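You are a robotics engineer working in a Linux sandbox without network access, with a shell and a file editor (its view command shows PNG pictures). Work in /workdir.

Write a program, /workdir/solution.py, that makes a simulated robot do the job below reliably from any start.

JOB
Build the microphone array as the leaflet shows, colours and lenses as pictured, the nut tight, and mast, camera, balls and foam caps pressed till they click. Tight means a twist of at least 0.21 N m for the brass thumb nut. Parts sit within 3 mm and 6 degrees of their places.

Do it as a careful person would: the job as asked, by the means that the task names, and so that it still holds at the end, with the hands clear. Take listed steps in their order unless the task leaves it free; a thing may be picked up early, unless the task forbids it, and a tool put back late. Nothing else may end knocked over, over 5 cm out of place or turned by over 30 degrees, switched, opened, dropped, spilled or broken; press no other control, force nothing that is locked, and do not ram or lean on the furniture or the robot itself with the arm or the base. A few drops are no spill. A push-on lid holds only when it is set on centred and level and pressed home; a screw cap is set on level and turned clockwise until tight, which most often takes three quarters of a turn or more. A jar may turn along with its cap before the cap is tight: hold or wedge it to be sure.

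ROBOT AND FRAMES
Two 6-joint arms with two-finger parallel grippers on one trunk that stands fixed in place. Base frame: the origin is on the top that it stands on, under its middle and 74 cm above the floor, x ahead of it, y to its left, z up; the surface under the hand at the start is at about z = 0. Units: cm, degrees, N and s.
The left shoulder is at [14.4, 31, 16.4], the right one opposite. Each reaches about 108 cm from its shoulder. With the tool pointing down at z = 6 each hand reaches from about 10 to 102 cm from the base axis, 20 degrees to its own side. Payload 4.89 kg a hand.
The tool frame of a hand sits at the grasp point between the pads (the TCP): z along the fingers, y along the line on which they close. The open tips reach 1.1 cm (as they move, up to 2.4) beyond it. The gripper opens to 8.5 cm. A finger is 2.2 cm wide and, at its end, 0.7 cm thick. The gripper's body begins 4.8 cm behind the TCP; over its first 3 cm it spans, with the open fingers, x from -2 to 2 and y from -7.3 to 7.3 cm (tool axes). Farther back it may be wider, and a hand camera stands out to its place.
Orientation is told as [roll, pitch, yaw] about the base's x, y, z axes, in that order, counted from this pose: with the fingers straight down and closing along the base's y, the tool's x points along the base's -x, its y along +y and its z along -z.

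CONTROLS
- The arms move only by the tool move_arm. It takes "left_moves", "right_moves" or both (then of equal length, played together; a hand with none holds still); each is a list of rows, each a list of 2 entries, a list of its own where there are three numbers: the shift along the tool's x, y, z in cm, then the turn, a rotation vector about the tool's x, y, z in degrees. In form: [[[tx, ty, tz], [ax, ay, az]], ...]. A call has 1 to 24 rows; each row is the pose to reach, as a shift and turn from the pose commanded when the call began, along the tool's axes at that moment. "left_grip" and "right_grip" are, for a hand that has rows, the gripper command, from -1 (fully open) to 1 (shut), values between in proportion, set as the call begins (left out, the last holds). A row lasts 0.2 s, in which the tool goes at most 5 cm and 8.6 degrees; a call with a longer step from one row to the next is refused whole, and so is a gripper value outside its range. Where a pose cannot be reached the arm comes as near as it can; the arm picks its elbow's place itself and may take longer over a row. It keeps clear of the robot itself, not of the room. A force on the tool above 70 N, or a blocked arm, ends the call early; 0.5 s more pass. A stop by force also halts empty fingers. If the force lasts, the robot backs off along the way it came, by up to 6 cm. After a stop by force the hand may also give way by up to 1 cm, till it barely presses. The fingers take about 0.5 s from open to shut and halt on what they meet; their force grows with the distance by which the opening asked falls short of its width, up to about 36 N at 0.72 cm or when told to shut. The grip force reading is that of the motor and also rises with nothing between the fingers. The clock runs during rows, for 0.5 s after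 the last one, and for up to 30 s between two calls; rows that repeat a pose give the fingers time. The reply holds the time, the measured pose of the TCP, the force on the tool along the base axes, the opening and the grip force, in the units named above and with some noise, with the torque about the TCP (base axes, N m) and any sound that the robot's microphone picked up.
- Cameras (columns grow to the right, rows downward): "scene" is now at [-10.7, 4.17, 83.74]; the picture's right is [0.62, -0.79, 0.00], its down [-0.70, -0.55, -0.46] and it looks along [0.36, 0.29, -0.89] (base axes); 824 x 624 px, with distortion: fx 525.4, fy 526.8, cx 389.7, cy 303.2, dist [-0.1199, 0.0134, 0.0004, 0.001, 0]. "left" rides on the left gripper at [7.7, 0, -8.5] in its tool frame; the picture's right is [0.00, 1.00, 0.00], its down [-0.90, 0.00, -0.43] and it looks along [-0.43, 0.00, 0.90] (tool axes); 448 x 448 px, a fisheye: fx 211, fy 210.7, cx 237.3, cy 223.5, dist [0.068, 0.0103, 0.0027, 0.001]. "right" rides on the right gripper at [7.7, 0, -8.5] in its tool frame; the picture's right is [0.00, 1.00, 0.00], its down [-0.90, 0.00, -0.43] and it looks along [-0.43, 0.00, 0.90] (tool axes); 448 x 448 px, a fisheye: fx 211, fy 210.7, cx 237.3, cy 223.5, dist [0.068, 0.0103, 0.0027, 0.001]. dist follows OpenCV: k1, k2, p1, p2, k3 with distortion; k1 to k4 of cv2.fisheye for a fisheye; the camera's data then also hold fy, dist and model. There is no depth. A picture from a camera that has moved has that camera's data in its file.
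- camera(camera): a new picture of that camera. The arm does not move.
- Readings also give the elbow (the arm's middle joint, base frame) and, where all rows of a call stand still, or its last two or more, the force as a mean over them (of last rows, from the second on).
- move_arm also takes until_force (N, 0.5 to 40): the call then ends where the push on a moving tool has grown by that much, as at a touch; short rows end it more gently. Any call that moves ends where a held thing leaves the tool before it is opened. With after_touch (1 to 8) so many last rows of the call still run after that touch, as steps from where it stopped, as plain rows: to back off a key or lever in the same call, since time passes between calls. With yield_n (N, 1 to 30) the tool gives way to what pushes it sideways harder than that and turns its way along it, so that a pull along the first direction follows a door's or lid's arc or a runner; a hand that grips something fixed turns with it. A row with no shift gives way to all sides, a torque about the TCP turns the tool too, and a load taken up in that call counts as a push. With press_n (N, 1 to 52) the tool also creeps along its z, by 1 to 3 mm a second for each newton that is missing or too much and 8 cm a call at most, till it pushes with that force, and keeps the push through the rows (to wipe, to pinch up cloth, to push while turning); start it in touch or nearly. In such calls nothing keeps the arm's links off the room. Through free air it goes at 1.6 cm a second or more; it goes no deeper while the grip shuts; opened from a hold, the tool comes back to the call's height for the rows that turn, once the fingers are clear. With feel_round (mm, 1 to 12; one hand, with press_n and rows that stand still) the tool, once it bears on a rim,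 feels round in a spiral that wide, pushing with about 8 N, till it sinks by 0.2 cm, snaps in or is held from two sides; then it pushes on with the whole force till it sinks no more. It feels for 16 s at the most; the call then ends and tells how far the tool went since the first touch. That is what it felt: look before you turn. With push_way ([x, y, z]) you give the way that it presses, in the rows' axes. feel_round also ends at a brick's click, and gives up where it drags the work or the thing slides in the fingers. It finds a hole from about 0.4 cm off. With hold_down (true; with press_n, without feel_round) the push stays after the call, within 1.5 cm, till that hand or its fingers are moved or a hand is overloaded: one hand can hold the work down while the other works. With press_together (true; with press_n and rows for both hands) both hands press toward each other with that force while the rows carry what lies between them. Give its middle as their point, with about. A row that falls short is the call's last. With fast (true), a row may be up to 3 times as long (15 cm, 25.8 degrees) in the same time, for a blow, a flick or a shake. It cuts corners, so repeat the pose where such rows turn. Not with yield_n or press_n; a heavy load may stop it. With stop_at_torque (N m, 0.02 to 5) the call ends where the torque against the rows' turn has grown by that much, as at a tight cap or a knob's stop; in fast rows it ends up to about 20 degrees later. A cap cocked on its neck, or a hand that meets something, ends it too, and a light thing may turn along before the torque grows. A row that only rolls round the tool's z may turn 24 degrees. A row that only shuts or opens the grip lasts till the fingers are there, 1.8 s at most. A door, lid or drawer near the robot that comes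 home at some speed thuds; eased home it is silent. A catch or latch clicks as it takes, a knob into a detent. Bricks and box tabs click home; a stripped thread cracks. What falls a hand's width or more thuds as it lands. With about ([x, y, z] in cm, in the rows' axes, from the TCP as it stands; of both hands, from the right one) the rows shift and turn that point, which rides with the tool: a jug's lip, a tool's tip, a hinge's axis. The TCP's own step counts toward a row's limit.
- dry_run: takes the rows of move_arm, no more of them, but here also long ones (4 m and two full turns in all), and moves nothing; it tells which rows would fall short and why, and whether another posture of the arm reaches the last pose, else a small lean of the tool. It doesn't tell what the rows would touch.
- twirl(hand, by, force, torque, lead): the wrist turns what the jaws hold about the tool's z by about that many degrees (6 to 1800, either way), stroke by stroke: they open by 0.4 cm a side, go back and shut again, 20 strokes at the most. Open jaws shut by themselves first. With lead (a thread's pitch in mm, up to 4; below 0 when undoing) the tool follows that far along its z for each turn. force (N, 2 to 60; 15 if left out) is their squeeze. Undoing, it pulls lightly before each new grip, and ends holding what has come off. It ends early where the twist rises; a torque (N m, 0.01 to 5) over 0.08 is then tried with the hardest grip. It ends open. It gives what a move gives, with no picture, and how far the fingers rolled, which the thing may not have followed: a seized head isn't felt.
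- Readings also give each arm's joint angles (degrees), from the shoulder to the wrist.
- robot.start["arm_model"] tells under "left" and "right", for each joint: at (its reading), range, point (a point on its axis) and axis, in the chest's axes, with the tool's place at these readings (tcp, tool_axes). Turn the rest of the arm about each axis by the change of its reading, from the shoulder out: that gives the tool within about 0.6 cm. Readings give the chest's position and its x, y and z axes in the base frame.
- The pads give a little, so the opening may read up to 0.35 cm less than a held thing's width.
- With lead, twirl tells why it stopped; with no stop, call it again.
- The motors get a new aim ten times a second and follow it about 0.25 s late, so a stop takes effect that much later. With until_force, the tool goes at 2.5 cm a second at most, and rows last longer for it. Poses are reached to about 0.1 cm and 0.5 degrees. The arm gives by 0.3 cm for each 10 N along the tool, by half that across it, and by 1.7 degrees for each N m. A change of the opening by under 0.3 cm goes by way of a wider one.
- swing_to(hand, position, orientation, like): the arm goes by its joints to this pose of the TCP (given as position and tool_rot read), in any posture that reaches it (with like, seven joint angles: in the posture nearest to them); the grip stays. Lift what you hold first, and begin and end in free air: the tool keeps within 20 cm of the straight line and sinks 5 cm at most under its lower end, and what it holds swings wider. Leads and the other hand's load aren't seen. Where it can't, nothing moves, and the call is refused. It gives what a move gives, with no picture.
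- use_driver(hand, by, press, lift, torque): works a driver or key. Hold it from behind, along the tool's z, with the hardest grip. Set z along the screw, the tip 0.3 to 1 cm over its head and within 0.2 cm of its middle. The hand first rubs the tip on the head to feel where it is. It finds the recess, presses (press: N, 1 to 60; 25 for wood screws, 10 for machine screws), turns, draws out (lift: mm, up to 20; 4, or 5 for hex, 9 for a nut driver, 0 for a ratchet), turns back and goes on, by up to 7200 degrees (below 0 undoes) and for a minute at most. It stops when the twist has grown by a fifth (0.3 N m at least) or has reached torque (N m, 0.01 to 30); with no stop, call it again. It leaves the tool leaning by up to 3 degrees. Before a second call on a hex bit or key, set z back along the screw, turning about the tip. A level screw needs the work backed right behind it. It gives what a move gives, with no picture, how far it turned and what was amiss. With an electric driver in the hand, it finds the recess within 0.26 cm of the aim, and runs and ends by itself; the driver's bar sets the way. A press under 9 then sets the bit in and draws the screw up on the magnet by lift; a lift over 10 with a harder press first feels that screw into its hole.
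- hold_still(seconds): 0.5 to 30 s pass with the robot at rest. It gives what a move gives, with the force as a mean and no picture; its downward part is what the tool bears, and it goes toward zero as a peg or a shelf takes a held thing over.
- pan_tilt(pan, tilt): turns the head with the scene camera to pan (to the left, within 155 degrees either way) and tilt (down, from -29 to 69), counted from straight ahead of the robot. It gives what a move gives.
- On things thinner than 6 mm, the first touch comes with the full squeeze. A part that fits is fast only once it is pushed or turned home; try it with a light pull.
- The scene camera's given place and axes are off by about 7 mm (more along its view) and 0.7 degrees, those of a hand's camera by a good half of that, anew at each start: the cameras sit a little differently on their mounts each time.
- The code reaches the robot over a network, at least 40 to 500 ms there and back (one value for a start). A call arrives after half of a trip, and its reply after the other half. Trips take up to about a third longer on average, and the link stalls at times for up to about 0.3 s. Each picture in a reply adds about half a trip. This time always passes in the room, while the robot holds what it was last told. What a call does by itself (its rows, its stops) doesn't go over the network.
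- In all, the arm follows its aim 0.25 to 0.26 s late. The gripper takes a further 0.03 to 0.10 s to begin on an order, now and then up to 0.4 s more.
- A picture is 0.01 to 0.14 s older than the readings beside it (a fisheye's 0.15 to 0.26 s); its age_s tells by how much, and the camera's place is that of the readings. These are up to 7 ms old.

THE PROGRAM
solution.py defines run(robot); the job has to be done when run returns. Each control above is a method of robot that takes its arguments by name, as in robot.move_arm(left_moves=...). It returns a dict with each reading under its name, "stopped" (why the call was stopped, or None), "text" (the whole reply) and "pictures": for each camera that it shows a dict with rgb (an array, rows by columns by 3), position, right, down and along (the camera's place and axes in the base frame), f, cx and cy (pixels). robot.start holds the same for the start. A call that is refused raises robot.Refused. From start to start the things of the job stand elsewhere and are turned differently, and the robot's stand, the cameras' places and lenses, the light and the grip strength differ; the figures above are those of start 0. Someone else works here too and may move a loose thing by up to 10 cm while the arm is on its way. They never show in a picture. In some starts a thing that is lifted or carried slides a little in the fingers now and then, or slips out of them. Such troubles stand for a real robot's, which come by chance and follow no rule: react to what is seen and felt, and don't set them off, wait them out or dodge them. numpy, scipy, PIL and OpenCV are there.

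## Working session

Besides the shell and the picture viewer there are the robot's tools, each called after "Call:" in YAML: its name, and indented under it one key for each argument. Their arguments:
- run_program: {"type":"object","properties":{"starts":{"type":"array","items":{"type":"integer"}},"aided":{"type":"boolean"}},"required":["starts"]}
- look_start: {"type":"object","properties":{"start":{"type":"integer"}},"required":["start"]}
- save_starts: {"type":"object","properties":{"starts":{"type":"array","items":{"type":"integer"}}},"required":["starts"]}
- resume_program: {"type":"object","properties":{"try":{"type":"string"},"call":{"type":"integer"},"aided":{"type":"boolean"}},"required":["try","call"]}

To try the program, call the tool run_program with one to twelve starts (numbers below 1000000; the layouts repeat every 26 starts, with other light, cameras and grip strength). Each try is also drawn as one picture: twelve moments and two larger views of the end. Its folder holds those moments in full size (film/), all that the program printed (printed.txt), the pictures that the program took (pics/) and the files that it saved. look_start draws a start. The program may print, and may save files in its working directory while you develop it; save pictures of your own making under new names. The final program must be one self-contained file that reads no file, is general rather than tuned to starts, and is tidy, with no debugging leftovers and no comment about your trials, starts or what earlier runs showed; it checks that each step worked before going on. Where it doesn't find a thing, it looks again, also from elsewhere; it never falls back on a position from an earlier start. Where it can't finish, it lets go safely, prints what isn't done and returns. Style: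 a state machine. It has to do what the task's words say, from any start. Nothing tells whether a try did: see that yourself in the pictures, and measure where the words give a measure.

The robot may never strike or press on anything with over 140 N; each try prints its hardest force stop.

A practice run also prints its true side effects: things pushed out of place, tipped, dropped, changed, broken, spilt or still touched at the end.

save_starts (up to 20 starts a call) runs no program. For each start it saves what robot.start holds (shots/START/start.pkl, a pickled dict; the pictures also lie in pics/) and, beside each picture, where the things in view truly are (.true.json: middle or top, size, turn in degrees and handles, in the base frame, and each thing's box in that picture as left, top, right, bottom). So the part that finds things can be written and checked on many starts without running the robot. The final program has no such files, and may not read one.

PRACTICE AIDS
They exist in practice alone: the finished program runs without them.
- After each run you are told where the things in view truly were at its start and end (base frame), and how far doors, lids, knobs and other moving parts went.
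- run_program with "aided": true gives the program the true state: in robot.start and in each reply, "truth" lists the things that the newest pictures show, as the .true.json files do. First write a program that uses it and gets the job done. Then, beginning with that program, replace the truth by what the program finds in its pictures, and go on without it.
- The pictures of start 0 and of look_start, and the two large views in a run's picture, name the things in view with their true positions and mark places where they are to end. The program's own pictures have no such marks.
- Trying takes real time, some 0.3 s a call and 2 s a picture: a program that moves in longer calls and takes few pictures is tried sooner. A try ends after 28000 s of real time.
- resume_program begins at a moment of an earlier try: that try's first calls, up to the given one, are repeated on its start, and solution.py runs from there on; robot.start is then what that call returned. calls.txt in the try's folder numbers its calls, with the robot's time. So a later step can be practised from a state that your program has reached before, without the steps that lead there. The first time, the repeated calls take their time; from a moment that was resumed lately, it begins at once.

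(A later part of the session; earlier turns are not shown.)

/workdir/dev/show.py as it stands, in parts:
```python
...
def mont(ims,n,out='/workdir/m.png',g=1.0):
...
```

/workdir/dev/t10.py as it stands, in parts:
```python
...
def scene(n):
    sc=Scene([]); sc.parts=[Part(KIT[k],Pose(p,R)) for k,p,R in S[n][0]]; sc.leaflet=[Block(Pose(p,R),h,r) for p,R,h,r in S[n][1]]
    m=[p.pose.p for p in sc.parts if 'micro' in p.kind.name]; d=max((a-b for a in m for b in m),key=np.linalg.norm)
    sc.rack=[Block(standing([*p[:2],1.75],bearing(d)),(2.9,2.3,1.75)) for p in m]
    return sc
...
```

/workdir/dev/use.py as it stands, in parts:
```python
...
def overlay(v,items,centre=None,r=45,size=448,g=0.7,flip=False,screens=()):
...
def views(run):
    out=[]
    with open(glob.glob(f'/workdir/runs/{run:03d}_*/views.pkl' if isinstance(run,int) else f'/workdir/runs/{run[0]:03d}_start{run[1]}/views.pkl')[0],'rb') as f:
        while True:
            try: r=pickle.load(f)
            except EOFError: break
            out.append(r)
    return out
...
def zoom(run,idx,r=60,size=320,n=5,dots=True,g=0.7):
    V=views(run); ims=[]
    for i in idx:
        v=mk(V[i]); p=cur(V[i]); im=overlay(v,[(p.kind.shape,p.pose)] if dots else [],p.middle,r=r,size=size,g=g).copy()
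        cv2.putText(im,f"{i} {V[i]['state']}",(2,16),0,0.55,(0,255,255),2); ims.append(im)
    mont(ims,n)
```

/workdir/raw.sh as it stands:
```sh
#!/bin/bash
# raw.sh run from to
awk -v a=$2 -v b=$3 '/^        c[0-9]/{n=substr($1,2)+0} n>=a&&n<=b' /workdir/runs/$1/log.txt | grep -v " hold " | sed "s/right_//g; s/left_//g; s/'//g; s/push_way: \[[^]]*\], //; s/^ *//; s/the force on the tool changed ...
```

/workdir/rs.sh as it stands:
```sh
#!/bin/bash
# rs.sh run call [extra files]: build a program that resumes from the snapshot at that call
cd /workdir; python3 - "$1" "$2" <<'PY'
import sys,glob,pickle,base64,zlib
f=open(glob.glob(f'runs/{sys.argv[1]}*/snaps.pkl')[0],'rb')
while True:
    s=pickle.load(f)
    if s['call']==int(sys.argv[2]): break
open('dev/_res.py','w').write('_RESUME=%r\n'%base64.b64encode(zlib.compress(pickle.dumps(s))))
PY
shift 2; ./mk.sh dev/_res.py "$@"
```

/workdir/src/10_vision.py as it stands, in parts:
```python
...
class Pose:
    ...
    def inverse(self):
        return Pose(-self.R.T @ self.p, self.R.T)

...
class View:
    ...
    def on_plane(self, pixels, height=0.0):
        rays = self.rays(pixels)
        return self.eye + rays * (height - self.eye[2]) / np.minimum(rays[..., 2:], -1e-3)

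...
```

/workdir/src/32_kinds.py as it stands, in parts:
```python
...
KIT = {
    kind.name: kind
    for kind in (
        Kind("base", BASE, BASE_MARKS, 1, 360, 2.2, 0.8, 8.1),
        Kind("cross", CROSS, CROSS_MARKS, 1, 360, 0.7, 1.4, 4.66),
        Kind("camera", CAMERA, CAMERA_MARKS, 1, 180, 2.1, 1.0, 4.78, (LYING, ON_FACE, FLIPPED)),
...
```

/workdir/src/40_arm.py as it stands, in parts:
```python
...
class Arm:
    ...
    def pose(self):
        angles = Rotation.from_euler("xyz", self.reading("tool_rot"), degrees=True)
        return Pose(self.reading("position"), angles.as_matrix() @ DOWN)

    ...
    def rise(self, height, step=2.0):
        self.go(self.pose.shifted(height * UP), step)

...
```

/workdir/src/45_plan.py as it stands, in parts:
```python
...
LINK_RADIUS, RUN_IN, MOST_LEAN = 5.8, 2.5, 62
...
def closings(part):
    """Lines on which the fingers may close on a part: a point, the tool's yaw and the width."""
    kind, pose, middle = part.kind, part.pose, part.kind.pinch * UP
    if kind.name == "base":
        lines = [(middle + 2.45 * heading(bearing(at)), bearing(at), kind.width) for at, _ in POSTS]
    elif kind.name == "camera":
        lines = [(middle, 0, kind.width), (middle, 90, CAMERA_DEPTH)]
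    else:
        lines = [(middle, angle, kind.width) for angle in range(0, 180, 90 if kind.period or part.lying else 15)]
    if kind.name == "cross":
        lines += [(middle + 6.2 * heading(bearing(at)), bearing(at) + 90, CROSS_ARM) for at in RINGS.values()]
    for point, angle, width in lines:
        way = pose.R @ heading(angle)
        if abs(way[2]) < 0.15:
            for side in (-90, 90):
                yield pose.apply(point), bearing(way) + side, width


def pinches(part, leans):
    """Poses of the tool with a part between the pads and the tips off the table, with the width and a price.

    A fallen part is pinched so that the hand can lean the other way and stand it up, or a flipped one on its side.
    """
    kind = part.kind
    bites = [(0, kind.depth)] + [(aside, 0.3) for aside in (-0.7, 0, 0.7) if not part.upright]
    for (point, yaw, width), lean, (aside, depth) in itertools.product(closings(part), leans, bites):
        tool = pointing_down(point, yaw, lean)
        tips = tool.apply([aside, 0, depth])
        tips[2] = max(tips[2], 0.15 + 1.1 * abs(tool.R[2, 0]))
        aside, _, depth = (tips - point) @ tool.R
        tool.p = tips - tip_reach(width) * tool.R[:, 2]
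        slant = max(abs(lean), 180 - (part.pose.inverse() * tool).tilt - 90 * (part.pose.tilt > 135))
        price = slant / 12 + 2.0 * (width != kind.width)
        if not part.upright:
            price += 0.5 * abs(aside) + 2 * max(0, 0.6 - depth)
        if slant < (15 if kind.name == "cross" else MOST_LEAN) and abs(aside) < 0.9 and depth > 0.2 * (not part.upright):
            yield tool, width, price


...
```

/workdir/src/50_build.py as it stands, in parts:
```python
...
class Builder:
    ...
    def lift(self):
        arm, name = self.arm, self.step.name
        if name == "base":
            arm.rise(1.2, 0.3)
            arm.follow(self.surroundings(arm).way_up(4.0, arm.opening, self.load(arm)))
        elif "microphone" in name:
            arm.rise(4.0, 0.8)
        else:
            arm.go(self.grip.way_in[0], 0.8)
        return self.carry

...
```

```bash
cd /workdir && python3 - <<'E'
from dev.ed import sub
sub('45_plan.py','if abs(way[2]) < 0.15:','if abs(way[2]) < 0.25:')
sub('45_plan.py','''        slant = max(abs(lean), 180 - (part.pose.inverse() * tool).tilt - 90 * (part.pose.tilt > 135))
        price = slant / 12 + 2.0 * (width != kind.width)''','''        slant = 180 - (part.pose.inverse() * tool).tilt - 90 * (part.pose.tilt > 135)
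        price = max(abs(lean), slant) / 12 + 2.0 * (width != kind.width)''')
sub('45_plan.py','''if slant < (15 if kind.name == "cross" else MOST_LEAN)''','''if slant < (17 if kind.name == "cross" else MOST_LEAN)''')
sub('50_build.py','''        if name == "base":
            arm.rise(1.2, 0.3)''','''        if name == "base" or (name == "cross" and not self.part.upright):
            arm.rise(1.2, 0.3)''')
E
cat dev/snap.py; cat > dev/h1.py <<'E'


def _hook(b):
    b.scene.fallen.add(KIT['cross']); b.lost_at=b.arm.pose.p.copy(); b.lost_at[:2]=[47,-1.5]
    b.steps=b.steps[:1]
E
./rs.sh 036_start66 385 dev/h1.py
```

```text
from dev.sim import *
def snap(run,call):
    f=open(glob.glob(f'runs/{run}*/snaps.pkl')[0],'rb')
    while True:
        s=pickle.load(f)
        if s['call']==call: break
    r=Robot(); b=r.b=Builder(r); sc=b.scene
    ub=lambda bs:[Block(Pose(p,R),h,r) for p,R,h,r in bs]
    sc.parts=[Part(KIT[k],Pose(p,R),st) for k,p,R,st in s['parts']]; sc.leaflet=ub(s['leaflet']); sc.rack=ub(s['rack']); sc.aside=ub(s['aside']); sc.free_table=s['free']
    b.station=Pose(*s['station']); b.steps=list(STEPS[len(STEPS)-s['steps']:]); b.arm=getattr(b,s['arm'])
    sc.review=lambda *a,**k:None
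    o=b.other(b.arm); r.P[o.side]=b.park_for(b.arm); r.P[b.arm.side]=pointing_down(b.station.p+[0,0,22],-90); b.left.readings.update(r.rep())
    return b
```

Call:
resume_program:
  try: "036_start66"
  call: 385
  aided: true

```text
start 66: the program ran to its end; ended at 1228 s after 437 calls; force stops 1, the hardest at 70 N; side effects: none; picture: runs/037_start66/film.png
truly, at the start (base frame, cm): array base middle [27.9, 40.0, 3.4], turned -66.0 degrees; white cross middle [19.7, 60.0, 0.4], turned -1.0 degrees; rubber mount middle [23.9, 25.6, 0.9], turned -95.0 degrees; red pencil microphone middle [33.3, 13.7, 3.7], turned -84.0 degrees; rubber mount middle [24.3, 18.9, 0.9], turned -96.0 degrees; yellow pencil microphone middle [32.3, 24.0, 3.7], turned -84.0 degrees; rubber mount middle [25.9, 14.0, 0.9], turned -80.0 degrees; green pencil microphone middle [33.8, 8.5, 3.7], turned -84.0 degrees; rubber mount middle [25.7, 7.6, 0.9], turned -94.0 degrees; blue pencil microphone middle [32.8, 18.8, 3.7], turned -84.0 degrees; square mast middle [16.7, 72.8, 5.3], turned -75.0 degrees; brass thumb nut middle [27.7, 77.2, 0.8], turned -98.0 degrees; stereo camera middle [35.0, 67.4, 1.7], turned -120.0 degrees; round foam cap middle [10.2, 30.7, 1.9], turned -82.0 degrees; round foam cap middle [16.0, 21.5, 1.9], turned -101.0 degrees; round foam cap middle [14.5, 14.9, 1.9], turned -66.0 degrees
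truly, at the end (base frame, cm): array base middle [47.7, -4.6, 3.4], turned -90.0 degrees; white cross middle [4.4, 18.0, 0.4], turned -90.0 degrees; rubber mount middle [23.9, 25.6, 0.9], turned -95.0 degrees; red pencil microphone middle [33.3, 13.7, 3.7], turned -85.0 degrees; rubber mount middle [24.3, 18.9, 0.9], turned -96.0 degrees; yellow pencil microphone middle [32.3, 24.0, 3.7], turned -85.0 degrees; rubber mount middle [25.9, 14.0, 0.9], turned -80.0 degrees; green pencil microphone middle [33.8, 8.5, 3.7], turned -85.0 degrees; rubber mount middle [25.7, 7.6, 0.9], turned -94.0 degrees; blue pencil microphone middle [32.8, 18.8, 3.7], turned -85.0 degrees; square mast middle [51.1, -4.7, 6.2], turned 180.0 degrees; brass thumb nut middle [27.7, 77.2, 0.8], turned -98.0 degrees; stereo camera middle [42.2, -4.6, 3.4], turned -91.0 degrees; round foam cap middle [10.2, 30.7, 1.9], turned -82.0 degrees; round foam cap middle [16.0, 21.5, 1.9], turned -101.0 degrees; round foam cap middle [14.5, 14.9, 1.9], turned -66.0 degrees
insert: the cross stopped -2.41 cm over its seat
take: the fingers did not get hold of the cross
insert: the cross stopped -2.35 cm over its seat
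lift: the right arm stopped short: stopped in row 5 (right hand): the held thing left the tool; the commanded pose is now the measured one
aim: the mast is not where it was
insert: the cross stopped -3.22 cm over its seat
carry: the right arm stopped short: stopped in row 11 (right hand): the held thing left the tool; the commanded pose is now the measured one
aim: the mast is not where it was
carry: the right arm stopped short: stopped in row 13 (right hand): the held thing left the tool; the commanded pose is now the measured one
choose: the cross has been taken too often
Not done: fitting the cross
```

```bash
cd /workdir; ./lg.sh 037_start66 600; ./raw.sh 037_start66 385 470 200
```

```text
#385 SEARCH SEARCH
#412 SEARCH .88 .38(d0.65 r1.4) .89(d0.27 r1.4)
#469 [cross] left t661.4 w483 p9 lean10 RELAY |s .86 |t .72 SET_DOWN .86
#493 [cross] left t686.8 w510 p11 |s .77 |t .61 |a v24TB[0.09, -0.05, -0.3]t0 .65(d0.09 r2.6) .64(d0.45 r0.0) |a v25TB[0.11, -0.07, -0.31]t1 .60(d0.01 r4.2) .76 !!! Trouble('the cross stopped -2.41 cm over its seat') RECOVER SET_DOWN .78
#533 [cross] right t760.7 w592 p13 |s .77 |t !!! Trouble('the fingers did not get hold of the cross') RECOVER SEARCH .86 .36(d0.53 r0.5) .86(d0.51 r4.2)
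#565 [cross] left t805.5 w630 p16 |s .75 |t .77 |a .82(d0.02 r2.6) .57 |a .68 .63(d0.69 r0.0) !!! Trouble('the cross stopped -2.35 cm over its seat') RECOVER SET_DOWN .80
#607 [cross] right t881.3 w697 p18 |s .78 |t .66 <left the tool> !!! Trouble('the right arm stopped short: stopped in row 5 (right hand): the held thing left the tool; the com RECOVER SEARCH .90 .34(d0.59 r0.1) .90(d0.34 r1.4)
#641 [cross] right t922.6 w732 p22 |s .78 |t .47 |a .57(d0.02 r3.7) .22(d0.45 r0.0) !!! Trouble('the mast is not where it was') RECOVER SET_DOWN .88
#667 .57(d0.34 r0.9) .28(d0.30 r3.8) .32(d0.78 r2.1) .35(d0.58 r1.7) .33 .31(d0.29 r1.0)
#680 [cross] right t981.4 w787 p26 |s .88 |t .40 |a .56 .42(d0.45 r0.0) |a .59(d0.09 r3.1) .46(d0.46 r0.0) !!! Trouble('the cross stopped -3.22 cm over its seat') RECOVER <left the tool> <thud> !!! Trouble('the right arm stopped short: stopped in row 11 (right hand): the held thing left the tool; the co RECOVER SEARCH .39(d0.43 r1.6) .49(d0.32 r2.3) .83
#727 [cross] right t1064.8 w874 p38 lean10 RELAY |s v55TB[0.13, 0.1, 0.05]t15 .72 |t v56TB[-0.01, 0.07, 0.05]t15 .43 SET_DOWN v57TB[-0.39, -0.59, -0.0]t0 .86(d0.85 r0.8)
#750 [cross] right t1110.2 w921 p44 |s .87 |t .39 |a .63(d0.01 r3.4) .30(d0.26 r0.0) !!! Trouble('the mast is not where it was') RECOVER <left the tool> !!! Trouble('the right arm stopped short: stopped in row 13 (right hand): the held thing left the tool; the co RECOVER SEARCH .36(d0.77 r2.8) .42(d0.37 r2.2) .82(d0.30 r1.3)
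#784 .53(d0.33 r0.8) .33(d0.58 r0.3) .35(d0.94 r2.3) .34(d0.30 r3.9) .27 .32(d0.54 r3.4)
#797 [cross] right t1180.9 w999 p54 lean10 RELAY |s v67TB[0.13, 0.05, -0.03]t19 .81 |t v68TB[0.06, 0.09, -0.03]t19 .62 SET_DOWN .85
#819 FINISH  right t1220.6 c819 w1046 p58
c387 move {moves: 10, grip: -1.0} t546.8 [47.89, -1.94, 20.04] [0.2, 0.0, -28.6] F [-0.3, -0.2, -0.8] w 8.53 0.1 M [0.01, 0.0, -0.03] 
c391 move {moves: 18, grip: -1.0} t552.2 [46.99, -0.59, 19.97] [0.2, 0.0, 91.7] F [0.3, 0.3, 0.1] w 8.53 0.0 M [-0.03, -0.02, -0.02] 
c395 move {moves: 17, grip: -1.0} t557.6 [46.58, -1.27, 19.94] [0.1, 0.0, -28.8] F [0.4, -0.2, -0.1] w 8.53 0.2 M [0.01, -0.03, 0.0] 
c396 move {moves: 17, grip: -1.0} t561.5 [46.1, -2.04, 20.05] [0.0, 0.0, -148.3] F [-0.2, 0.5, -0.2] w 8.53 0.0 M [0.03, -0.05, -0.02] 
search [cross] left t562.7 c398 w391 p3
c400 move {moves: 13, grip: -1.0} t567.6 [42.86, -3.61, 20.03] [-0.2, -0.1, -57.7] F [-0.5, 0.0, -0.3] w 8.53 0.1 M [0.0, 0.01, 0.02] 
c401 move {moves: 12, grip: -1.0} t570.5 [39.75, -4.97, 19.93] [0.0, -0.4, 25.2] F [0.5, 0.3, -0.3] w 8.53 0.1 M [0.02, 0.0, -0.02] 
c405 move {moves: 14, grip: -1.0} t575.2 [46.5, -5.85, 20.02] [-0.2, 0.0, -72.5] F [0.3, -0.1, 0.1] w 8.53 0.0 M [0.0, 0.0, 0.01] 
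c406 move {moves: 14, grip: -1.0} t578.6 [53.53, -6.03, 19.95] [-0.1, -0.1, -169.4] F [-0.9, 0.8, -0.7] w 8.53 0.0 M [0.0, -0.01, -0.02] 
c410 move {moves: 11, grip: -1.0} t582.7 [47.65, 6.46, 19.94] [0.2, -0.3, -94.6] F [0.3, 1.0, 0.5] w 8.53 0.1 M [0.01, 0.03, 0.01] 
cpu 2.6
SNAP 412
choose [cross] left t583.8 c412 w410 p5
search [cross] left t583.8 c412 w410 p5
c414 move {moves: 20, grip: -1.0} t591.0 [32.03, 62.07, 22.1] [-0.2, 0.0, 20.1] F [-0.7, 0.1, -1.3] w 8.53 0.2 M [0.01, -0.03, -0.01] 
c418 move {moves: 6, grip: -1.0} t594.0 [31.99, 78.9, 22.14] [0.2, 0.1, 0.1] F [0.8, 0.0, 0.4] w 8.53 0.0 M [0.01, 0.0, -0.01] 
c422 move {moves: 12, grip: -1.0} t598.3 [29.86, 76.5, 22.02] [0.0, -0.2, 83.7] F [0.0, 0.4, 0.5] w 8.53 0.1 M [0.02, 0.05, 0.0] 
c423 move {moves: 11, grip: -1.0} t601.1 [28.02, 74.03, 22.03] [0.0, 0.1, 159.7] F [0.1, -0.1, 0.8] w 8.53 0.2 M [0.02, 0.0, 0.02] 
c427 move {moves: 11, grip: -1.0} t605.1 [22.02, 75.8, 21.97] [0.0, 0.0, 90.4] F [0.0, 0.1, -0.8] w 8.53 0.2 M [0.02, 0.0, -0.01] 
c431 move {moves: 6, grip: -1.0} t608.2 [11.99, 78.13, 22.02] [-0.2, 0.4, 60.0] F [0.6, 0.3, -0.5] w 8.53 0.1 M [0.02, 0.0, -0.01] 
c435 move {moves: 15, grip: -1.0} t613.1 [19.9, 75.96, 21.97] [0.2, 0.3, -40.6] F [0.4, -0.2, 0.2] w 8.53 0.0 M [0.0, 0.0, 0.05] 
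c439 move {moves: 12} t617.4 [10.27, 82.38, 34.99] [0.1, -0.1, 45.1] F [-0.3, 0.2, 0.5] w 8.53 0.0 M [0.0, 0.0, 0.03] 
c440 move {moves: 12} t620.3 [-2.01, 86.11, 47.97] [0.1, 0.0, 129.9] F [-0.1, 0.3, -0.3] w 8.53 0.1 M [-0.03, 0.04, -0.01] 
c442 move {moves: 19, grip: -1.0} t624.9 [47.97, 5.9, 21.89] [0.1, -0.1, -0.1] F [0.0, 0.3, -0.1] w 8.53 0.0 M [-0.01, -0.02, -0.02] 
c446 move {moves: 5, grip: -1.0} t627.8 [34.11, -0.01, 22.09] [0.0, -0.1, -0.1] F [0.1, -0.8, 0.4] w 8.53 0.0 M [0.01, 0.04, 0.01] 
c450 move {moves: 6, grip: -1.0} t630.9 [21.94, 4.1, 22.0] [0.0, -0.2, 30.4] F [0.0, 1.3, 0.4] w 8.53 0.0 M [0.01, 0.0, 0.02] 
c454 move {moves: 6, grip: -1.0} t634.0 [32.03, 17.97, 21.92] [-0.5, 0.1, -0.2] F [-0.2, 1.0, -0.4] w 8.53 0.1 M [-0.01, 0.01, 0.01] 
c458 move {moves: 15, grip: -1.0} t638.9 [21.97, 20.03, 22.04] [0.0, -0.4, 100.0] F [-0.5, -0.2, -0.1] w 8.53 0.0 M [0.03, -0.01, 0.01] 
c462 move {moves: 10, grip: -1.0} t642.8 [19.98, 25.95, 21.96] [0.3, 0.2, 160.1] F [0.2, -0.1, -0.6] w 8.53 0.0 M [-0.01, 0.0, -0.01] 
c466 move {moves: 12, grip: -1.0} t647.1 [25.45, 30.48, 21.93] [0.1, 0.3, 76.5] F [-0.8, 0.4, 0.5] w 8.53 0.0 M [-0.01, -0.01, 0.0] 
c467 move {moves: 11, grip: -1.0} t649.8 [30.97, 33.93, 22.09] [0.1, -0.1, 0.0] F [-0.1, 0.2, -0.1] w 8.53 0.0 M [-0.03, -0.01, -0.04] 
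fit CROSS (0, 1, 5) sup 0.88 n2453 change [-0.06 -0.03  0.    0.    0.   -1.09]
fit CROSS (0, 1, 5) sup 0.38 n2420 change [ 0.02 -0.65  0.    0.    0.   -1.42]
fit CROSS (0, 1, 2, 3, 4, 5) sup 0.89 n2455 change [-0.04 -0.26  0.04  1.35 -0.37  0.31]
cpu 4.1
SNAP 469
choose [cross] right t651.0 c469 w476 p9
```

View /workdir/runs/037_start66/film.png

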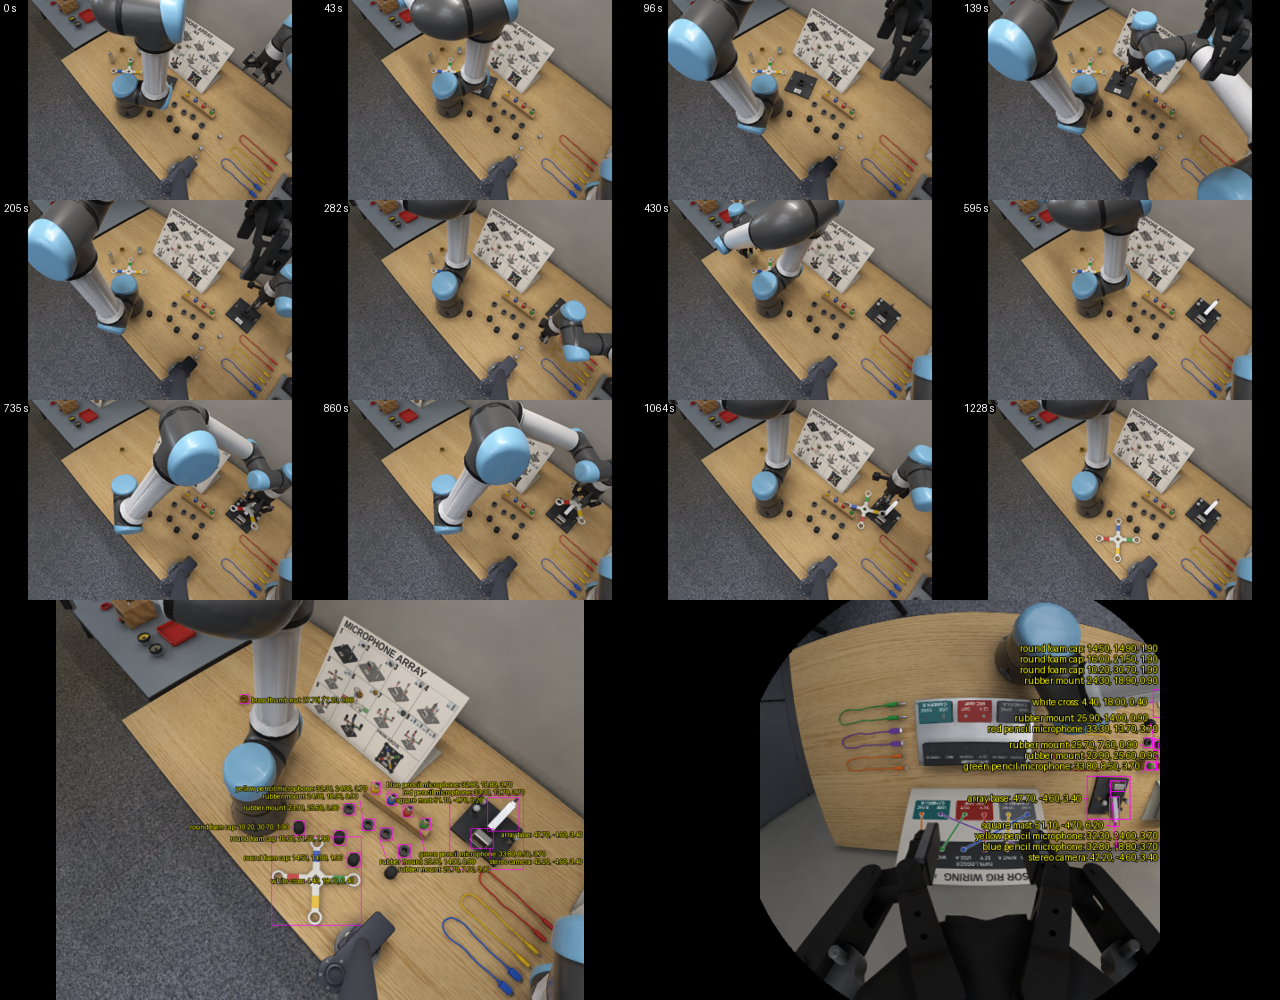

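```bash
cd /workdir && grep -n "70\b.* N\|above 70\|blocked" runs/037_start66/log.txt | cut -c1-250 | head -5; grep -n -i "force\|stop" runs/037_start66/calls.txt | head; ./raw.sh 037_start66 533 552 200 | tail -n +1 | head -30; echo ...; ./raw.sh 037_start66 607 626 200; echo ...; ./raw.sh 037_start66 685 712 200 | tail -22
```

```text
448:        c745 move {'until_force': 3, 'right_moves': 20} t1105.4 [3.94, 17.9, 3.3] [0.0, 4.8, -179.6] F [0.2, -0.4, 5.0] w 1.31 0.0 M [0.02, 0.0, -0.01] ['stops so far: 1, the hardest at 70 N', 'stopped in row 11 (right hand): the force on the too
449:        c746 move {'right_moves': 1} t1106.2 [3.95, 17.82, 3.26] [0.1, 5.1, -179.6] F [0.0, 1.0, 4.1] w 0.01 15.0 M [-0.02, 0.07, 0.0] ['stops so far: 1, the hardest at 70 N']
450:        c747 move {'right_moves': 1, 'right_grip': -0.33176470588235296} t1107.7 [3.93, 17.8, 3.28] [0.3, 5.1, -179.6] F [0.4, 0.1, -0.3] w 5.62 0.1 M [0.02, -0.01, -0.01] ['stops so far: 1, the hardest at 70 N']
451:        c748 move {'right_moves': 4} t1109.1 [3.92, 17.78, 6.14] [0.3, 5.0, -179.6] F [0.7, -0.4, -0.3] w 5.62 0.1 M [-0.02, 0.01, -0.02] ['stops so far: 1, the hardest at 70 N']
452:        c749 hold {'seconds': 0.6} t1110.2 [3.93, 17.79, 6.14] [0.3, 5.1, -179.6] F [0.2, 0.2, -1.0] w 5.62 0.1 M [0.01, 0.02, 0.02] ['stops so far: 1, the hardest at 70 N']
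c535 move {moves: 4} t752.6 [49.51, -22.78, 15.86] [-0.3, 4.8, 0.2] F [0.6, -0.7, -0.2] w 5.67 0.1 M [-0.01, -0.04, 0.01] 
c536 move {moves: 17} t756.7 [39.91, 41.47, 27.39] [-0.2, 3.1, 46.0] F [-0.3, -0.4, 0.2] w 5.67 0.0 M [0.01, 0.04, -0.01] 
c537 move {moves: 17} t760.7 [-2.1, 85.85, 48.19] [-0.2, -0.1, 130.3] F [0.7, -1.0, 0.8] w 5.67 0.2 M [0.02, 0.0, 0.01] 
approach [cross] right t760.7 c537 w592 p13
c540 move {moves: 15, grip: -0.4494117647058824} t765.5 [49.34, -22.88, 18.92] [-0.1, 0.1, 0.0] F [0.3, 0.4, -0.1] w 6.27 0.0 M [-0.02, 0.0, -0.04] 
c541 move {moves: 4, grip: -0.4494117647058824} t766.8 [49.39, -22.85, 8.7] [0.2, -0.1, 0.1] F [-0.7, 0.2, -0.5] w 6.27 0.0 M [-0.01, 0.01, 0.01] 
grip [ 49.33 -22.79   2.32] y-0.0 t180.0 cost 0.44 open 6.16 relay False part [ 49.33 -22.79   0.  ] y-90.0 t0.0
sight [cross] right t766.8 c541 w597 p13
view 27 tb [ 0.07 -0.02 -0.  ] yaw -90.0 tilt 0
fit CROSS (0, 1, 5) sup 0.77 n443 change [-0.12 -0.01  0.    0.    0.    0.56]
take [cross] right t768.0 c543 w599 p14
c544 move {moves: 1} t769.7 [49.17, -22.69, 8.84] [-0.2, 0.2, 0.5] F [0.5, -0.5, 0.6] w 6.27 0.0 M [0.04, -0.03, -0.03] 
c545 move {until_force: 6, moves: 10} t772.3 [49.2, -22.75, 4.83] [0.2, -0.1, 0.6] F [-0.3, -0.3, 0.7] w 6.27 0.1 M [0.04, 0.02, -0.01] 
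c546 move {until_force: 6, moves: 7} t774.5 [49.29, -22.71, 2.6] [0.3, -0.1, 0.6] F [-0.6, -0.8, 1.8] w 6.27 0.8 M [0.03, -0.01, 0.02] [stopped in row 7 : touch
c547 move {moves: 1, grip: -0.4494117647058824} t775.3 [49.23, -22.75, 2.59] [0.3, -0.1, 0.6] F [-0.2, 0.4, 1.3] w 6.27 0.1 M [0.02, -0.02, -0.03] 
recover [cross] right t775.3 c547 w606 p14
c548 move {moves: 7} t777.2 [49.21, -22.72, 8.56] [0.2, -0.1, 0.6] F [-1.1, -0.2, -0.3] w 6.27 0.0 M [0.0, -0.02, 0.0] 
search [cross] right t777.2 c548 w607 p14
c550 move {moves: 4, grip: -1.0} t778.8 [50.24, -22.62, 20.04] [-0.2, -0.1, 7.5] F [-0.3, 0.0, -0.4] w 8.51 0.0 M [0.01, 0.01, -0.02] 
view 28 
...
c609 move {moves: 4} t873.2 [49.33, -22.65, 15.81] [0.4, 1.7, -0.2] F [0.4, -0.1, 0.1] w 5.63 0.0 M [-0.04, 0.04, 0.03] 
c610 move {moves: 17} t877.2 [39.97, 41.71, 27.27] [0.0, 1.1, 46.0] F [-0.1, 0.2, -0.8] w 5.63 0.0 M [-0.01, 0.0, -0.04] 
c611 move {moves: 17} t881.3 [-2.17, 85.94, 48.2] [-0.3, 0.1, 129.9] F [0.8, 0.7, 0.8] w 5.63 0.1 M [0.02, 0.02, -0.01] 
approach [cross] right t881.3 c611 w697 p18
c614 move {moves: 14, grip: -0.4494117647058824} t886.2 [49.36, -22.8, 18.89] [0.0, 0.0, -0.5] F [0.3, 0.6, -0.2] w 6.26 0.0 M [-0.02, 0.02, 0.03] 
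c615 move {moves: 4, grip: -0.4494117647058824} t887.6 [49.18, -22.64, 8.83] [0.0, 0.0, -0.5] F [0.1, -0.6, -0.2] w 6.26 0.0 M [-0.01, -0.01, 0.01] 
grip [ 49.27 -22.64   2.32] y-0.5 t180.0 cost 0.44 open 6.16 relay False part [ 49.27 -22.64   0.  ] y-90.5 t0.0
sight [cross] right t887.6 c615 w701 p19
view 36 tb [ 0.03  0.03 -0.  ] yaw -90.0 tilt 0
fit CROSS (0, 1, 5) sup 0.78 n445 change [-0.08 -0.01  0.    0.    0.    0.52]
take [cross] right t888.7 c617 w703 p19
c618 move {until_force: 6, moves: 9} t891.3 [49.15, -22.63, 4.71] [0.0, 0.1, 0.0] F [0.9, -0.3, 0.0] w 6.26 0.0 M [0.02, 0.0, -0.01] 
c619 move {until_force: 6, moves: 6} t893.1 [49.27, -22.65, 2.36] [0.0, 0.1, 0.0] F [0.0, -0.3, 0.2] w 6.26 0.0 M [0.01, 0.02, -0.01] 
c620 move {moves: 1, grip: 1.0} t894.6 [49.32, -22.62, 2.38] [-0.1, 0.0, 0.0] F [-0.1, -0.6, -0.5] w 4.68 24.7 M [0.09, -0.08, 0.05] 
view 37 tb [ 0.1   0.05 -0.  ] yaw -90.0 tilt 0
fit CROSS (0,) sup 0.66 n341 change [-0.04 -0.    0.    0.    0.    0.  ]
lift [cross] right t895.8 c622 w709 p19
c623 move {moves: 5} t898.4 [49.15, -22.65, 4.8] [-0.1, 0.0, 0.0] F [0.2, -0.3, 0.1] w 0.0 20.8 M [0.03, 0.0, 0.0] [stopped in row 5 : the held thing left the tool
!!! Trouble(the right arm stopped short: stopped in row 5 : the held thing left the tool
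recover [cross] right t898.4 c623 w711 p19
c624 move {moves: 8} t901.3 [49.19, -22.63, 10.81] [-0.1, 0.0, 0.0] F [-0.3, -0.4, -0.2] w 0.0 20.2 M [0.07, -0.02, -0.01] 
search [cross] right t901.3 c624 w713 p19
c626 move {moves: 4, grip: -1.0} t902.7 [50.1, -22.49, 20.03] [0.0, 0.1, 7.8] F [-0.2, 0.8, -1.9] w 8.51 0.0 M [0.01, 0.02, 0.01] 
...
fit CROSS (0, 4) sup 0.56 n343 change [-0.    0.03  0.   -2.07 -0.01 -0.  ]
fit MAST (0, 1) sup 0.42 n100 change [-0.44 -0.09  0.    0.    0.    0.  ]
insert [cross] right t1009.8 c698 w815 p27
c699 move {until_force: 4, moves: 5} t1011.6 [47.22, -4.89, 14.56] [-0.6, 2.2, -90.1] F [-0.6, -0.1, -0.6] w 4.68 23.8 M [0.0, 0.01, 0.0] 
c700 move {until_force: 7, moves: 23} t1016.9 [47.14, -4.97, 11.34] [-0.3, 1.8, -90.1] F [-0.1, 0.1, -1.1] w 4.68 23.9 M [-0.01, 0.02, 0.0] 
c701 move {press_n: 20, yield_n: 2, moves: 6} t1018.6 [47.14, -4.98, 8.79] [0.7, 1.7, -90.2] F [-7.0, -1.6, 18.1] w 4.68 23.9 M [-0.13, -0.41, -0.1] 
c702 move {moves: 20} t1023.2 [47.29, -4.96, 15.27] [-0.3, 1.8, -90.1] F [-0.5, 0.0, -0.5] w 4.68 23.6 M [0.0, -0.03, -0.04] 
aim [cross] right t1023.2 c702 w827 p27
view 51 tb [-0.01 -0.03 -0.03] yaw -90.0 tilt 2
fit CROSS (0, 4) sup 0.59 n340 change [-0.   -0.09  0.    3.15 -0.    0.  ]
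fit MAST (0, 1) sup 0.46 n89 change [-0.04 -0.46  0.    0.    0.    0.  ]
insert [cross] right t1024.4 c704 w830 p28
c705 move {until_force: 4, moves: 2} t1025.6 [47.2, -5.26, 14.55] [-0.7, -1.3, -90.1] F [0.1, 0.0, -1.3] w 4.68 23.6 M [0.01, -0.01, 0.0] 
c706 move {moves: 1} t1026.3 [47.18, -5.08, 14.65] [-0.4, -0.9, -90.1] F [1.4, -0.2, -1.3] w 4.68 24.4 M [0.01, 0.02, -0.02] 
c707 move {moves: 1} t1027.1 [47.12, -5.14, 14.6] [-0.4, -0.9, -90.1] F [0.1, -0.7, -0.5] w 4.68 24.1 M [0.01, -0.02, -0.01] 
c708 move {until_force: 7, moves: 23} t1032.3 [47.14, -5.16, 11.27] [-0.7, -1.2, -90.1] F [0.3, 0.4, -0.5] w 4.68 23.8 M [0.02, -0.02, -0.02] 
c709 move {press_n: 20, yield_n: 2, moves: 6} t1034.0 [47.13, -5.03, 8.8] [0.1, -0.7, -89.9] F [-5.8, 1.0, 16.8] w 4.68 23.6 M [0.19, -0.31, 0.09] 
!!! Trouble(the cross stopped -3.22 cm over its seat)
recover [cross] right t1034.0 c709 w838 p28
c710 move {moves: 20} t1038.6 [47.25, -5.1, 15.32] [-0.7, -1.2, -90.1] F [-0.4, -0.2, -0.7] w 4.68 24.0 M [-0.01, -0.01, -0.01] 
carry [cross] right t1038.6 c710 w842 p28
c712 move {moves: 2} t1042.6 [47.28, -5.07, 17.08] [-0.7, -1.2, -90.1] F [-1.0, -0.4, -1.7] w 4.68 23.7 M [-0.02, 0.01, 0.03] 
```

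```bash
cd /workdir && sed -n 420,448p runs/037_start66/log.txt | grep -v " hold " | sed "s/right_//g; s/'//g; s/^ *//" | cut -c1-330; echo; ./raw.sh 037_start66 710 716 200; echo; ./raw.sh 037_start66 752 772 200; ./raw.sh 037_start66 797 819 200
```

```text
SNAP 727
choose [cross] right t1064.8 c727 w869 p33
cpu 5.0
approach [cross] right t1064.8 c727 w874 p38
c730 move {moves: 11, grip: -0.4494117647058824} t1077.6 [40.33, 4.96, 11.21] [-0.2, -10.1, -18.3] F [0.1, 0.0, -1.1] w 6.16 0.1 M [0.01, 0.01, -0.02] 
cpu 2.9
grip [40.7   4.82  4.69] y-18.3 t170.0 cost 1.65 open 6.16 relay True part [41.18  4.66  2.17] y-18.3 t15.2
sight [cross] right t1077.6 c730 w883 p41
view 55 tb [0.13 0.1  0.05] yaw -18.0 tilt 15
fit CROSS (0, 1, 5) sup 0.72 n450 change [ 0.04  0.03  0.   -0.    0.    0.06]
take [cross] right t1078.7 c732 w886 p41
c733 move {until_force: 6, moves: 10} t1081.6 [40.33, 4.96, 7.17] [0.5, -9.8, -18.5] F [0.1, -0.3, -0.2] w 6.16 0.1 M [0.05, 0.0, 0.01] 
c734 move {until_force: 6, moves: 7} t1083.5 [40.75, 4.88, 4.65] [0.1, -9.9, -18.2] F [-0.5, 0.2, -0.3] w 6.16 0.1 M [0.0, 0.0, -0.03] 
c735 move {moves: 1, grip: 1.0} t1085.0 [40.74, 4.89, 4.67] [-0.5, -10.2, -18.1] F [0.2, 0.3, 1.0] w 4.72 24.0 M [-0.01, -0.04, 0.03] 
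view 56 tb [-0.01  0.07  0.05] yaw -18.0 tilt 15
fit CROSS (0,) sup 0.43 n346 change [-0.19  0.06  0.    0.    0.    0.  ]
lift [cross] right t1086.1 c737 w893 p41
c738 move {moves: 5} t1087.9 [40.74, 4.88, 5.84] [-0.6, -10.2, -18.1] F [0.9, 0.8, -0.5] w 4.72 24.4 M [0.02, -0.02, 0.02] 
c739 move {moves: 10} t1090.7 [42.99, 7.96, 9.84] [-0.5, -10.2, -18.1] F [0.3, 0.2, -1.2] w 4.72 24.5 M [0.03, 0.02, 0.02] 
carry [cross] right t1090.7 c739 w898 p41
c741 move {moves: 3} t1094.2 [43.03, 7.89, 14.79] [-0.5, -10.2, -18.1] F [0.7, 0.2, -1.4] w 4.72 23.8 M [-0.04, -0.02, 0.01] 
c742 move {moves: 15} t1097.8 [21.38, 7.63, 14.61] [0.0, -2.8, 81.1] F [-0.5, 0.9, -0.4] w 4.33 23.1 M [0.02, 0.0, -0.01] 
c743 move {moves: 15} t1101.3 [3.92, 17.83, 14.66] [-0.3, 5.3, 179.9] F [-0.7, -0.6, -1.1] w 4.33 24.3 M [0.0, 0.01, -0.02] 
c744 move {moves: 4} t1102.7 [4.02, 17.86, 4.74] [0.0, 4.9, -179.6] F [0.5, -0.1, -2.1] w 4.33 23.8 M [0.03, 0.03, 0.01] 
cpu 2.3
set_down [cross] right t1102.7 c744 w912 p44
c745 move {until_force: 3, moves: 20} t1105.4 [3.94, 17.9, 3.3] [0.0, 4.8, -179.6] F [0.2, -0.4, 5.0] w 1.31 0.0 M [0.02, 0.0, -0.01] [stops so far: 1, the hardest at 70 N, stopped in row 11 (right hand): the force on the tool passed its limit at 70 N (the readings are from after th]

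c710 move {moves: 20} t1038.6 [47.25, -5.1, 15.32] [-0.7, -1.2, -90.1] F [-0.4, -0.2, -0.7] w 4.68 24.0 M [-0.01, -0.01, -0.01] 
carry [cross] right t1038.6 c710 w842 p28
c712 move {moves: 2} t1042.6 [47.28, -5.07, 17.08] [-0.7, -1.2, -90.1] F [-1.0, -0.4, -1.7] w 4.68 23.7 M [-0.02, 0.01, 0.03] 
c713 move {moves: 19} t1045.2 [39.94, 2.87, 17.15] [-0.6, -1.2, -29.6] F [-0.5, 0.1, 0.0] w 0.0 19.9 M [-0.01, 0.02, -0.01] [heard: thud, stopped in row 11 : the held thing left the tool
!!! Trouble(the right arm stopped short: stopped in row 11 : the held thing left the tool
cpu 3.0
recover [cross] right t1045.2 c713 w850 p31
c714 move {moves: 1} t1046.0 [39.94, 2.87, 17.14] [-0.6, -1.2, -29.7] F [0.2, -1.0, -0.4] w 0.0 20.1 M [-0.02, -0.02, -0.01] 
search [cross] right t1046.0 c714 w851 p31
c716 move {moves: 11, grip: -1.0} t1048.8 [40.68, 3.57, 19.99] [0.3, -0.1, 39.7] F [-0.7, 0.1, -0.9] w 8.5 0.1 M [0.03, 0.0, 0.01] 

c753 move {moves: 2, grip: -0.4494117647058824} t1112.5 [3.9, 17.14, 8.85] [-0.3, 0.0, -179.2] F [-0.4, -0.3, 0.1] w 6.15 0.1 M [-0.03, 0.0, 0.0] [stops so far: 1, the hardest at 70 N]
grip [ 3.83 17.17  2.32] y-179.2 t180.0 cost 0.07 open 6.16 relay False part [ 3.83 17.17  0.  ] y-179.2 t0.0
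sight [cross] right t1112.5 c753 w923 p45
view 58 tb [ 0.07  0.13 -0.  ] yaw -180.0 tilt 0
fit CROSS (0, 1, 5) sup 0.87 n443 change [ 0.01 -0.01  0.    0.    0.   -0.02]
take [cross] right t1113.6 c755 w925 p45
c756 move {until_force: 6, moves: 10} t1116.4 [3.84, 17.18, 4.82] [0.1, -0.3, -179.1] F [-1.1, -1.2, -0.5] w 6.15 0.1 M [0.0, -0.02, 0.01] [stops so far: 1, the hardest at 70 N]
c757 move {until_force: 6, moves: 6} t1118.2 [3.85, 17.23, 2.34] [0.2, 0.1, -179.4] F [0.8, 0.5, -0.1] w 6.15 0.0 M [0.01, 0.03, 0.02] [stops so far: 1, the hardest at 70 N]
c758 move {moves: 1, grip: 1.0} t1119.7 [3.85, 17.23, 2.32] [0.2, 0.1, -179.4] F [0.1, 0.8, 1.1] w 4.71 24.6 M [0.04, -0.01, -0.01] [stops so far: 1, the hardest at 70 N]
view 59 tb [ 0.06  0.04 -0.  ] yaw -179.0 tilt 0
fit CROSS (0,) sup 0.39 n341 change [0.03 0.   0.   0.   0.   0.  ]
lift [cross] right t1120.8 c760 w932 p45
c761 move {moves: 5} t1122.6 [3.82, 17.07, 4.77] [0.2, 0.1, -179.4] F [0.2, -0.3, -0.6] w 4.71 24.4 M [-0.03, 0.03, -0.02] [stops so far: 1, the hardest at 70 N]
carry [cross] right t1122.6 c761 w934 p45
c763 move {moves: 4} t1124.4 [3.79, 17.03, 14.83] [0.1, 0.2, -179.4] F [0.3, 0.5, -1.5] w 4.71 23.6 M [0.01, 0.03, 0.0] [stops so far: 1, the hardest at 70 N]
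c764 move {moves: 19} t1128.7 [28.4, 10.58, 15.29] [0.5, -0.1, 45.6] F [0.3, 0.0, -0.5] w 4.71 24.2 M [0.02, -0.01, -0.01] [stops so far: 1, the hardest at 70 N]
c765 move {moves: 19} t1133.1 [47.18, -5.33, 16.12] [0.5, -0.2, -90.4] F [0.2, -0.2, 0.6] w 4.71 24.6 M [0.02, -0.05, 0.04] [stops so far: 1, the hardest at 70 N]
aim [cross] right t1133.1 c765 w945 p46
view 60 tb [0.03 0.02 0.03] yaw -90.0 tilt 0
fit CROSS (0, 4) sup 0.63 n340 change [-0.   -0.01  0.    3.35 -0.02 -0.  ]
fit MAST (0, 1) sup 0.30 n110 change [ 0.   -0.26  0.    0.    0.   -0.  ]
!!! Trouble(the mast is not where it was)
recover [cross] right t1134.3 c767 w947 p46
c768 move {moves: 1} t1135.3 [47.17, -5.31, 16.09] [0.1, 0.2, -90.3] F [-0.6, 0.5, -0.7] w 4.71 24.4 M [0.02, -0.02, -0.02] [stops so far: 1, the hardest at 70 N]
carry [cross] right t1135.3 c768 w948 p46
c770 move {moves: 19} t1140.1 [37.64, 4.77, 15.67] [0.0, 0.1, -13.4] F [-0.7, -0.7, -0.3] w 0.03 20.6 M [0.02, -0.02, 0.01] [stops so far: 1, the hardest at 70 N, stopped in row 13 : the held thing le
!!! Trouble(the right arm stopped short: stopped in row 13 : the held thing left the tool
recover [cross] right t1140.1 c770 w956 p47
c771 move {moves: 1} t1140.9 [37.66, 4.76, 15.67] [0.0, 0.0, -13.5] F [0.9, 0.2, -1.2] w 0.03 20.0 M [0.0, 0.01, -0.01] [stops so far: 1, the hardest at 70 N]
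search [cross] right t1140.9 c771 w958 p47
c800 move {moves: 11, grip: -0.4494117647058824} t1189.5 [45.13, -0.53, 18.12] [-0.4, 5.1, -7.5] F [0.1, 0.5, 0.3] w 6.24 0.2 M [-0.03, 0.01, -0.02] [stops so far: 1, the hardest at 70 N]
c801 move {moves: 11, grip: -0.4494117647058824} t1192.2 [40.98, 7.05, 11.74] [0.1, 9.7, 63.6] F [-0.6, -0.6, -0.4] w 6.24 0.0 M [0.01, 0.03, 0.02] [stops so far: 1, the hardest at 70 N]
grip [40.86  6.63  5.26] y63.5 t170.0 cost 2.25 open 6.16 relay True part [40.61  6.13  2.75] y-26.6 t19.6
sight [cross] right t1192.2 c801 w1010 p55
view 67 tb [ 0.13  0.05 -0.03] yaw -27.0 tilt 19
fit CROSS (0, 1, 5) sup 0.81 n455 change [-0.02 -0.04  0.    0.   -0.   -0.01]
take [cross] right t1193.4 c803 w1012 p55
c804 move {until_force: 6, moves: 10} t1196.2 [41.01, 6.98, 7.75] [-0.2, 10.1, 63.2] F [0.4, -0.5, 1.0] w 6.24 0.0 M [0.02, 0.04, 0.0] [stops so far: 1, the hardest at 70 N]
c805 move {until_force: 6, moves: 7} t1198.1 [40.92, 6.62, 5.28] [-0.2, 10.0, 63.2] F [0.1, 0.7, 0.8] w 6.24 0.0 M [0.0, 0.01, -0.01] [stops so far: 1, the hardest at 70 N]
c806 move {moves: 1, grip: 1.0} t1199.6 [40.92, 6.63, 5.31] [-0.1, 10.0, 63.8] F [0.9, 0.0, 0.2] w 4.68 24.4 M [0.03, -0.01, -0.01] [stops so far: 1, the hardest at 70 N]
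view 68 tb [ 0.06  0.09 -0.03] yaw -26.0 tilt 19
fit CROSS (0,) sup 0.62 n344 change [-0.03 -0.07  0.    0.    0.    0.  ]
lift [cross] right t1200.9 c808 w1021 p56
c809 move {moves: 6} t1202.8 [40.84, 6.59, 6.47] [-0.1, 10.0, 63.7] F [0.3, -0.6, -1.1] w 4.68 24.6 M [0.0, -0.01, -0.02] [stops so far: 1, the hardest at 70 N]
c810 move {moves: 10} t1205.7 [42.18, 9.0, 10.42] [-0.1, 10.0, 63.7] F [-0.3, 0.4, -1.0] w 4.68 24.2 M [-0.01, -0.01, 0.05] [stops so far: 1, the hardest at 70 N]
carry [cross] right t1205.7 c810 w1028 p56
c812 move {moves: 3} t1209.1 [42.21, 9.05, 14.87] [-0.1, 10.0, 63.7] F [-0.5, -0.2, -0.7] w 4.68 23.7 M [0.01, -0.04, -0.01] [stops so far: 1, the hardest at 70 N]
c813 move {moves: 13} t1212.3 [4.12, 17.77, 14.89] [-0.1, -9.3, -0.1] F [0.1, 0.0, -0.4] w 4.68 24.3 M [0.0, -0.03, 0.0] [stops so far: 1, the hardest at 70 N]
c814 move {moves: 4} t1213.7 [4.13, 17.93, 4.96] [0.3, -9.6, -0.1] F [0.1, 0.1, 0.2] w 4.68 24.3 M [-0.03, 0.02, 0.02] [stops so far: 1, the hardest at 70 N]
cpu 2.2
set_down [cross] right t1213.7 c814 w1039 p58
c815 move {until_force: 3, moves: 20} t1217.1 [4.1, 17.97, 2.57] [0.3, -9.4, -0.1] F [-0.3, 0.5, -0.4] w 4.68 24.3 M [0.05, 0.0, 0.01] [stops so far: 1, the hardest at 70 N, stopped in row 14 : touch
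c816 move {moves: 1, grip: -0.33176470588235296} t1218.1 [4.09, 17.99, 2.57] [-0.1, -9.8, 0.0] F [0.5, 0.3, -0.7] w 5.68 0.1 M [0.01, 0.02, -0.05] [stops so far: 1, the hardest at 70 N]
c817 move {moves: 4} t1219.4 [4.12, 17.96, 5.64] [0.0, -9.8, 0.0] F [-0.9, 0.1, 0.0] w 5.68 0.1 M [-0.01, -0.02, -0.03] [stops so far: 1, the hardest at 70 N]
view 69 tb [ 0.12  0.01 -0.  ] yaw -90.0 tilt 0
fit CROSS (0, 1, 5) sup 0.85 n405 change [-0.02 -0.06  0.    0.    0.    0.22]
SNAP 819
choose [cross] right t1220.6 c819 w1046 p58
finish [cross] right t1220.6 c819 w1046 p58
```

```bash
cd /workdir && OMP_NUM_THREADS=1 python3 - <<'E'
from dev.use import *
V=views((37,66)); ims=[]
for i in (37,55,56,57,59,60,67,68):
    v=mk(V[i]); p=cur(V[i]); its=[(p.kind.shape,p.pose)]
    im=overlay(v,its,v.on_plane(np.array([224,190.]),2),r=190,size=400).copy(); cv2.putText(im,f"{i} {V[i]['state']}",(2,16),0,0.55,(0,255,255),2); ims.append(im)
mont(ims,4)
E
```

```text
(no output)
```

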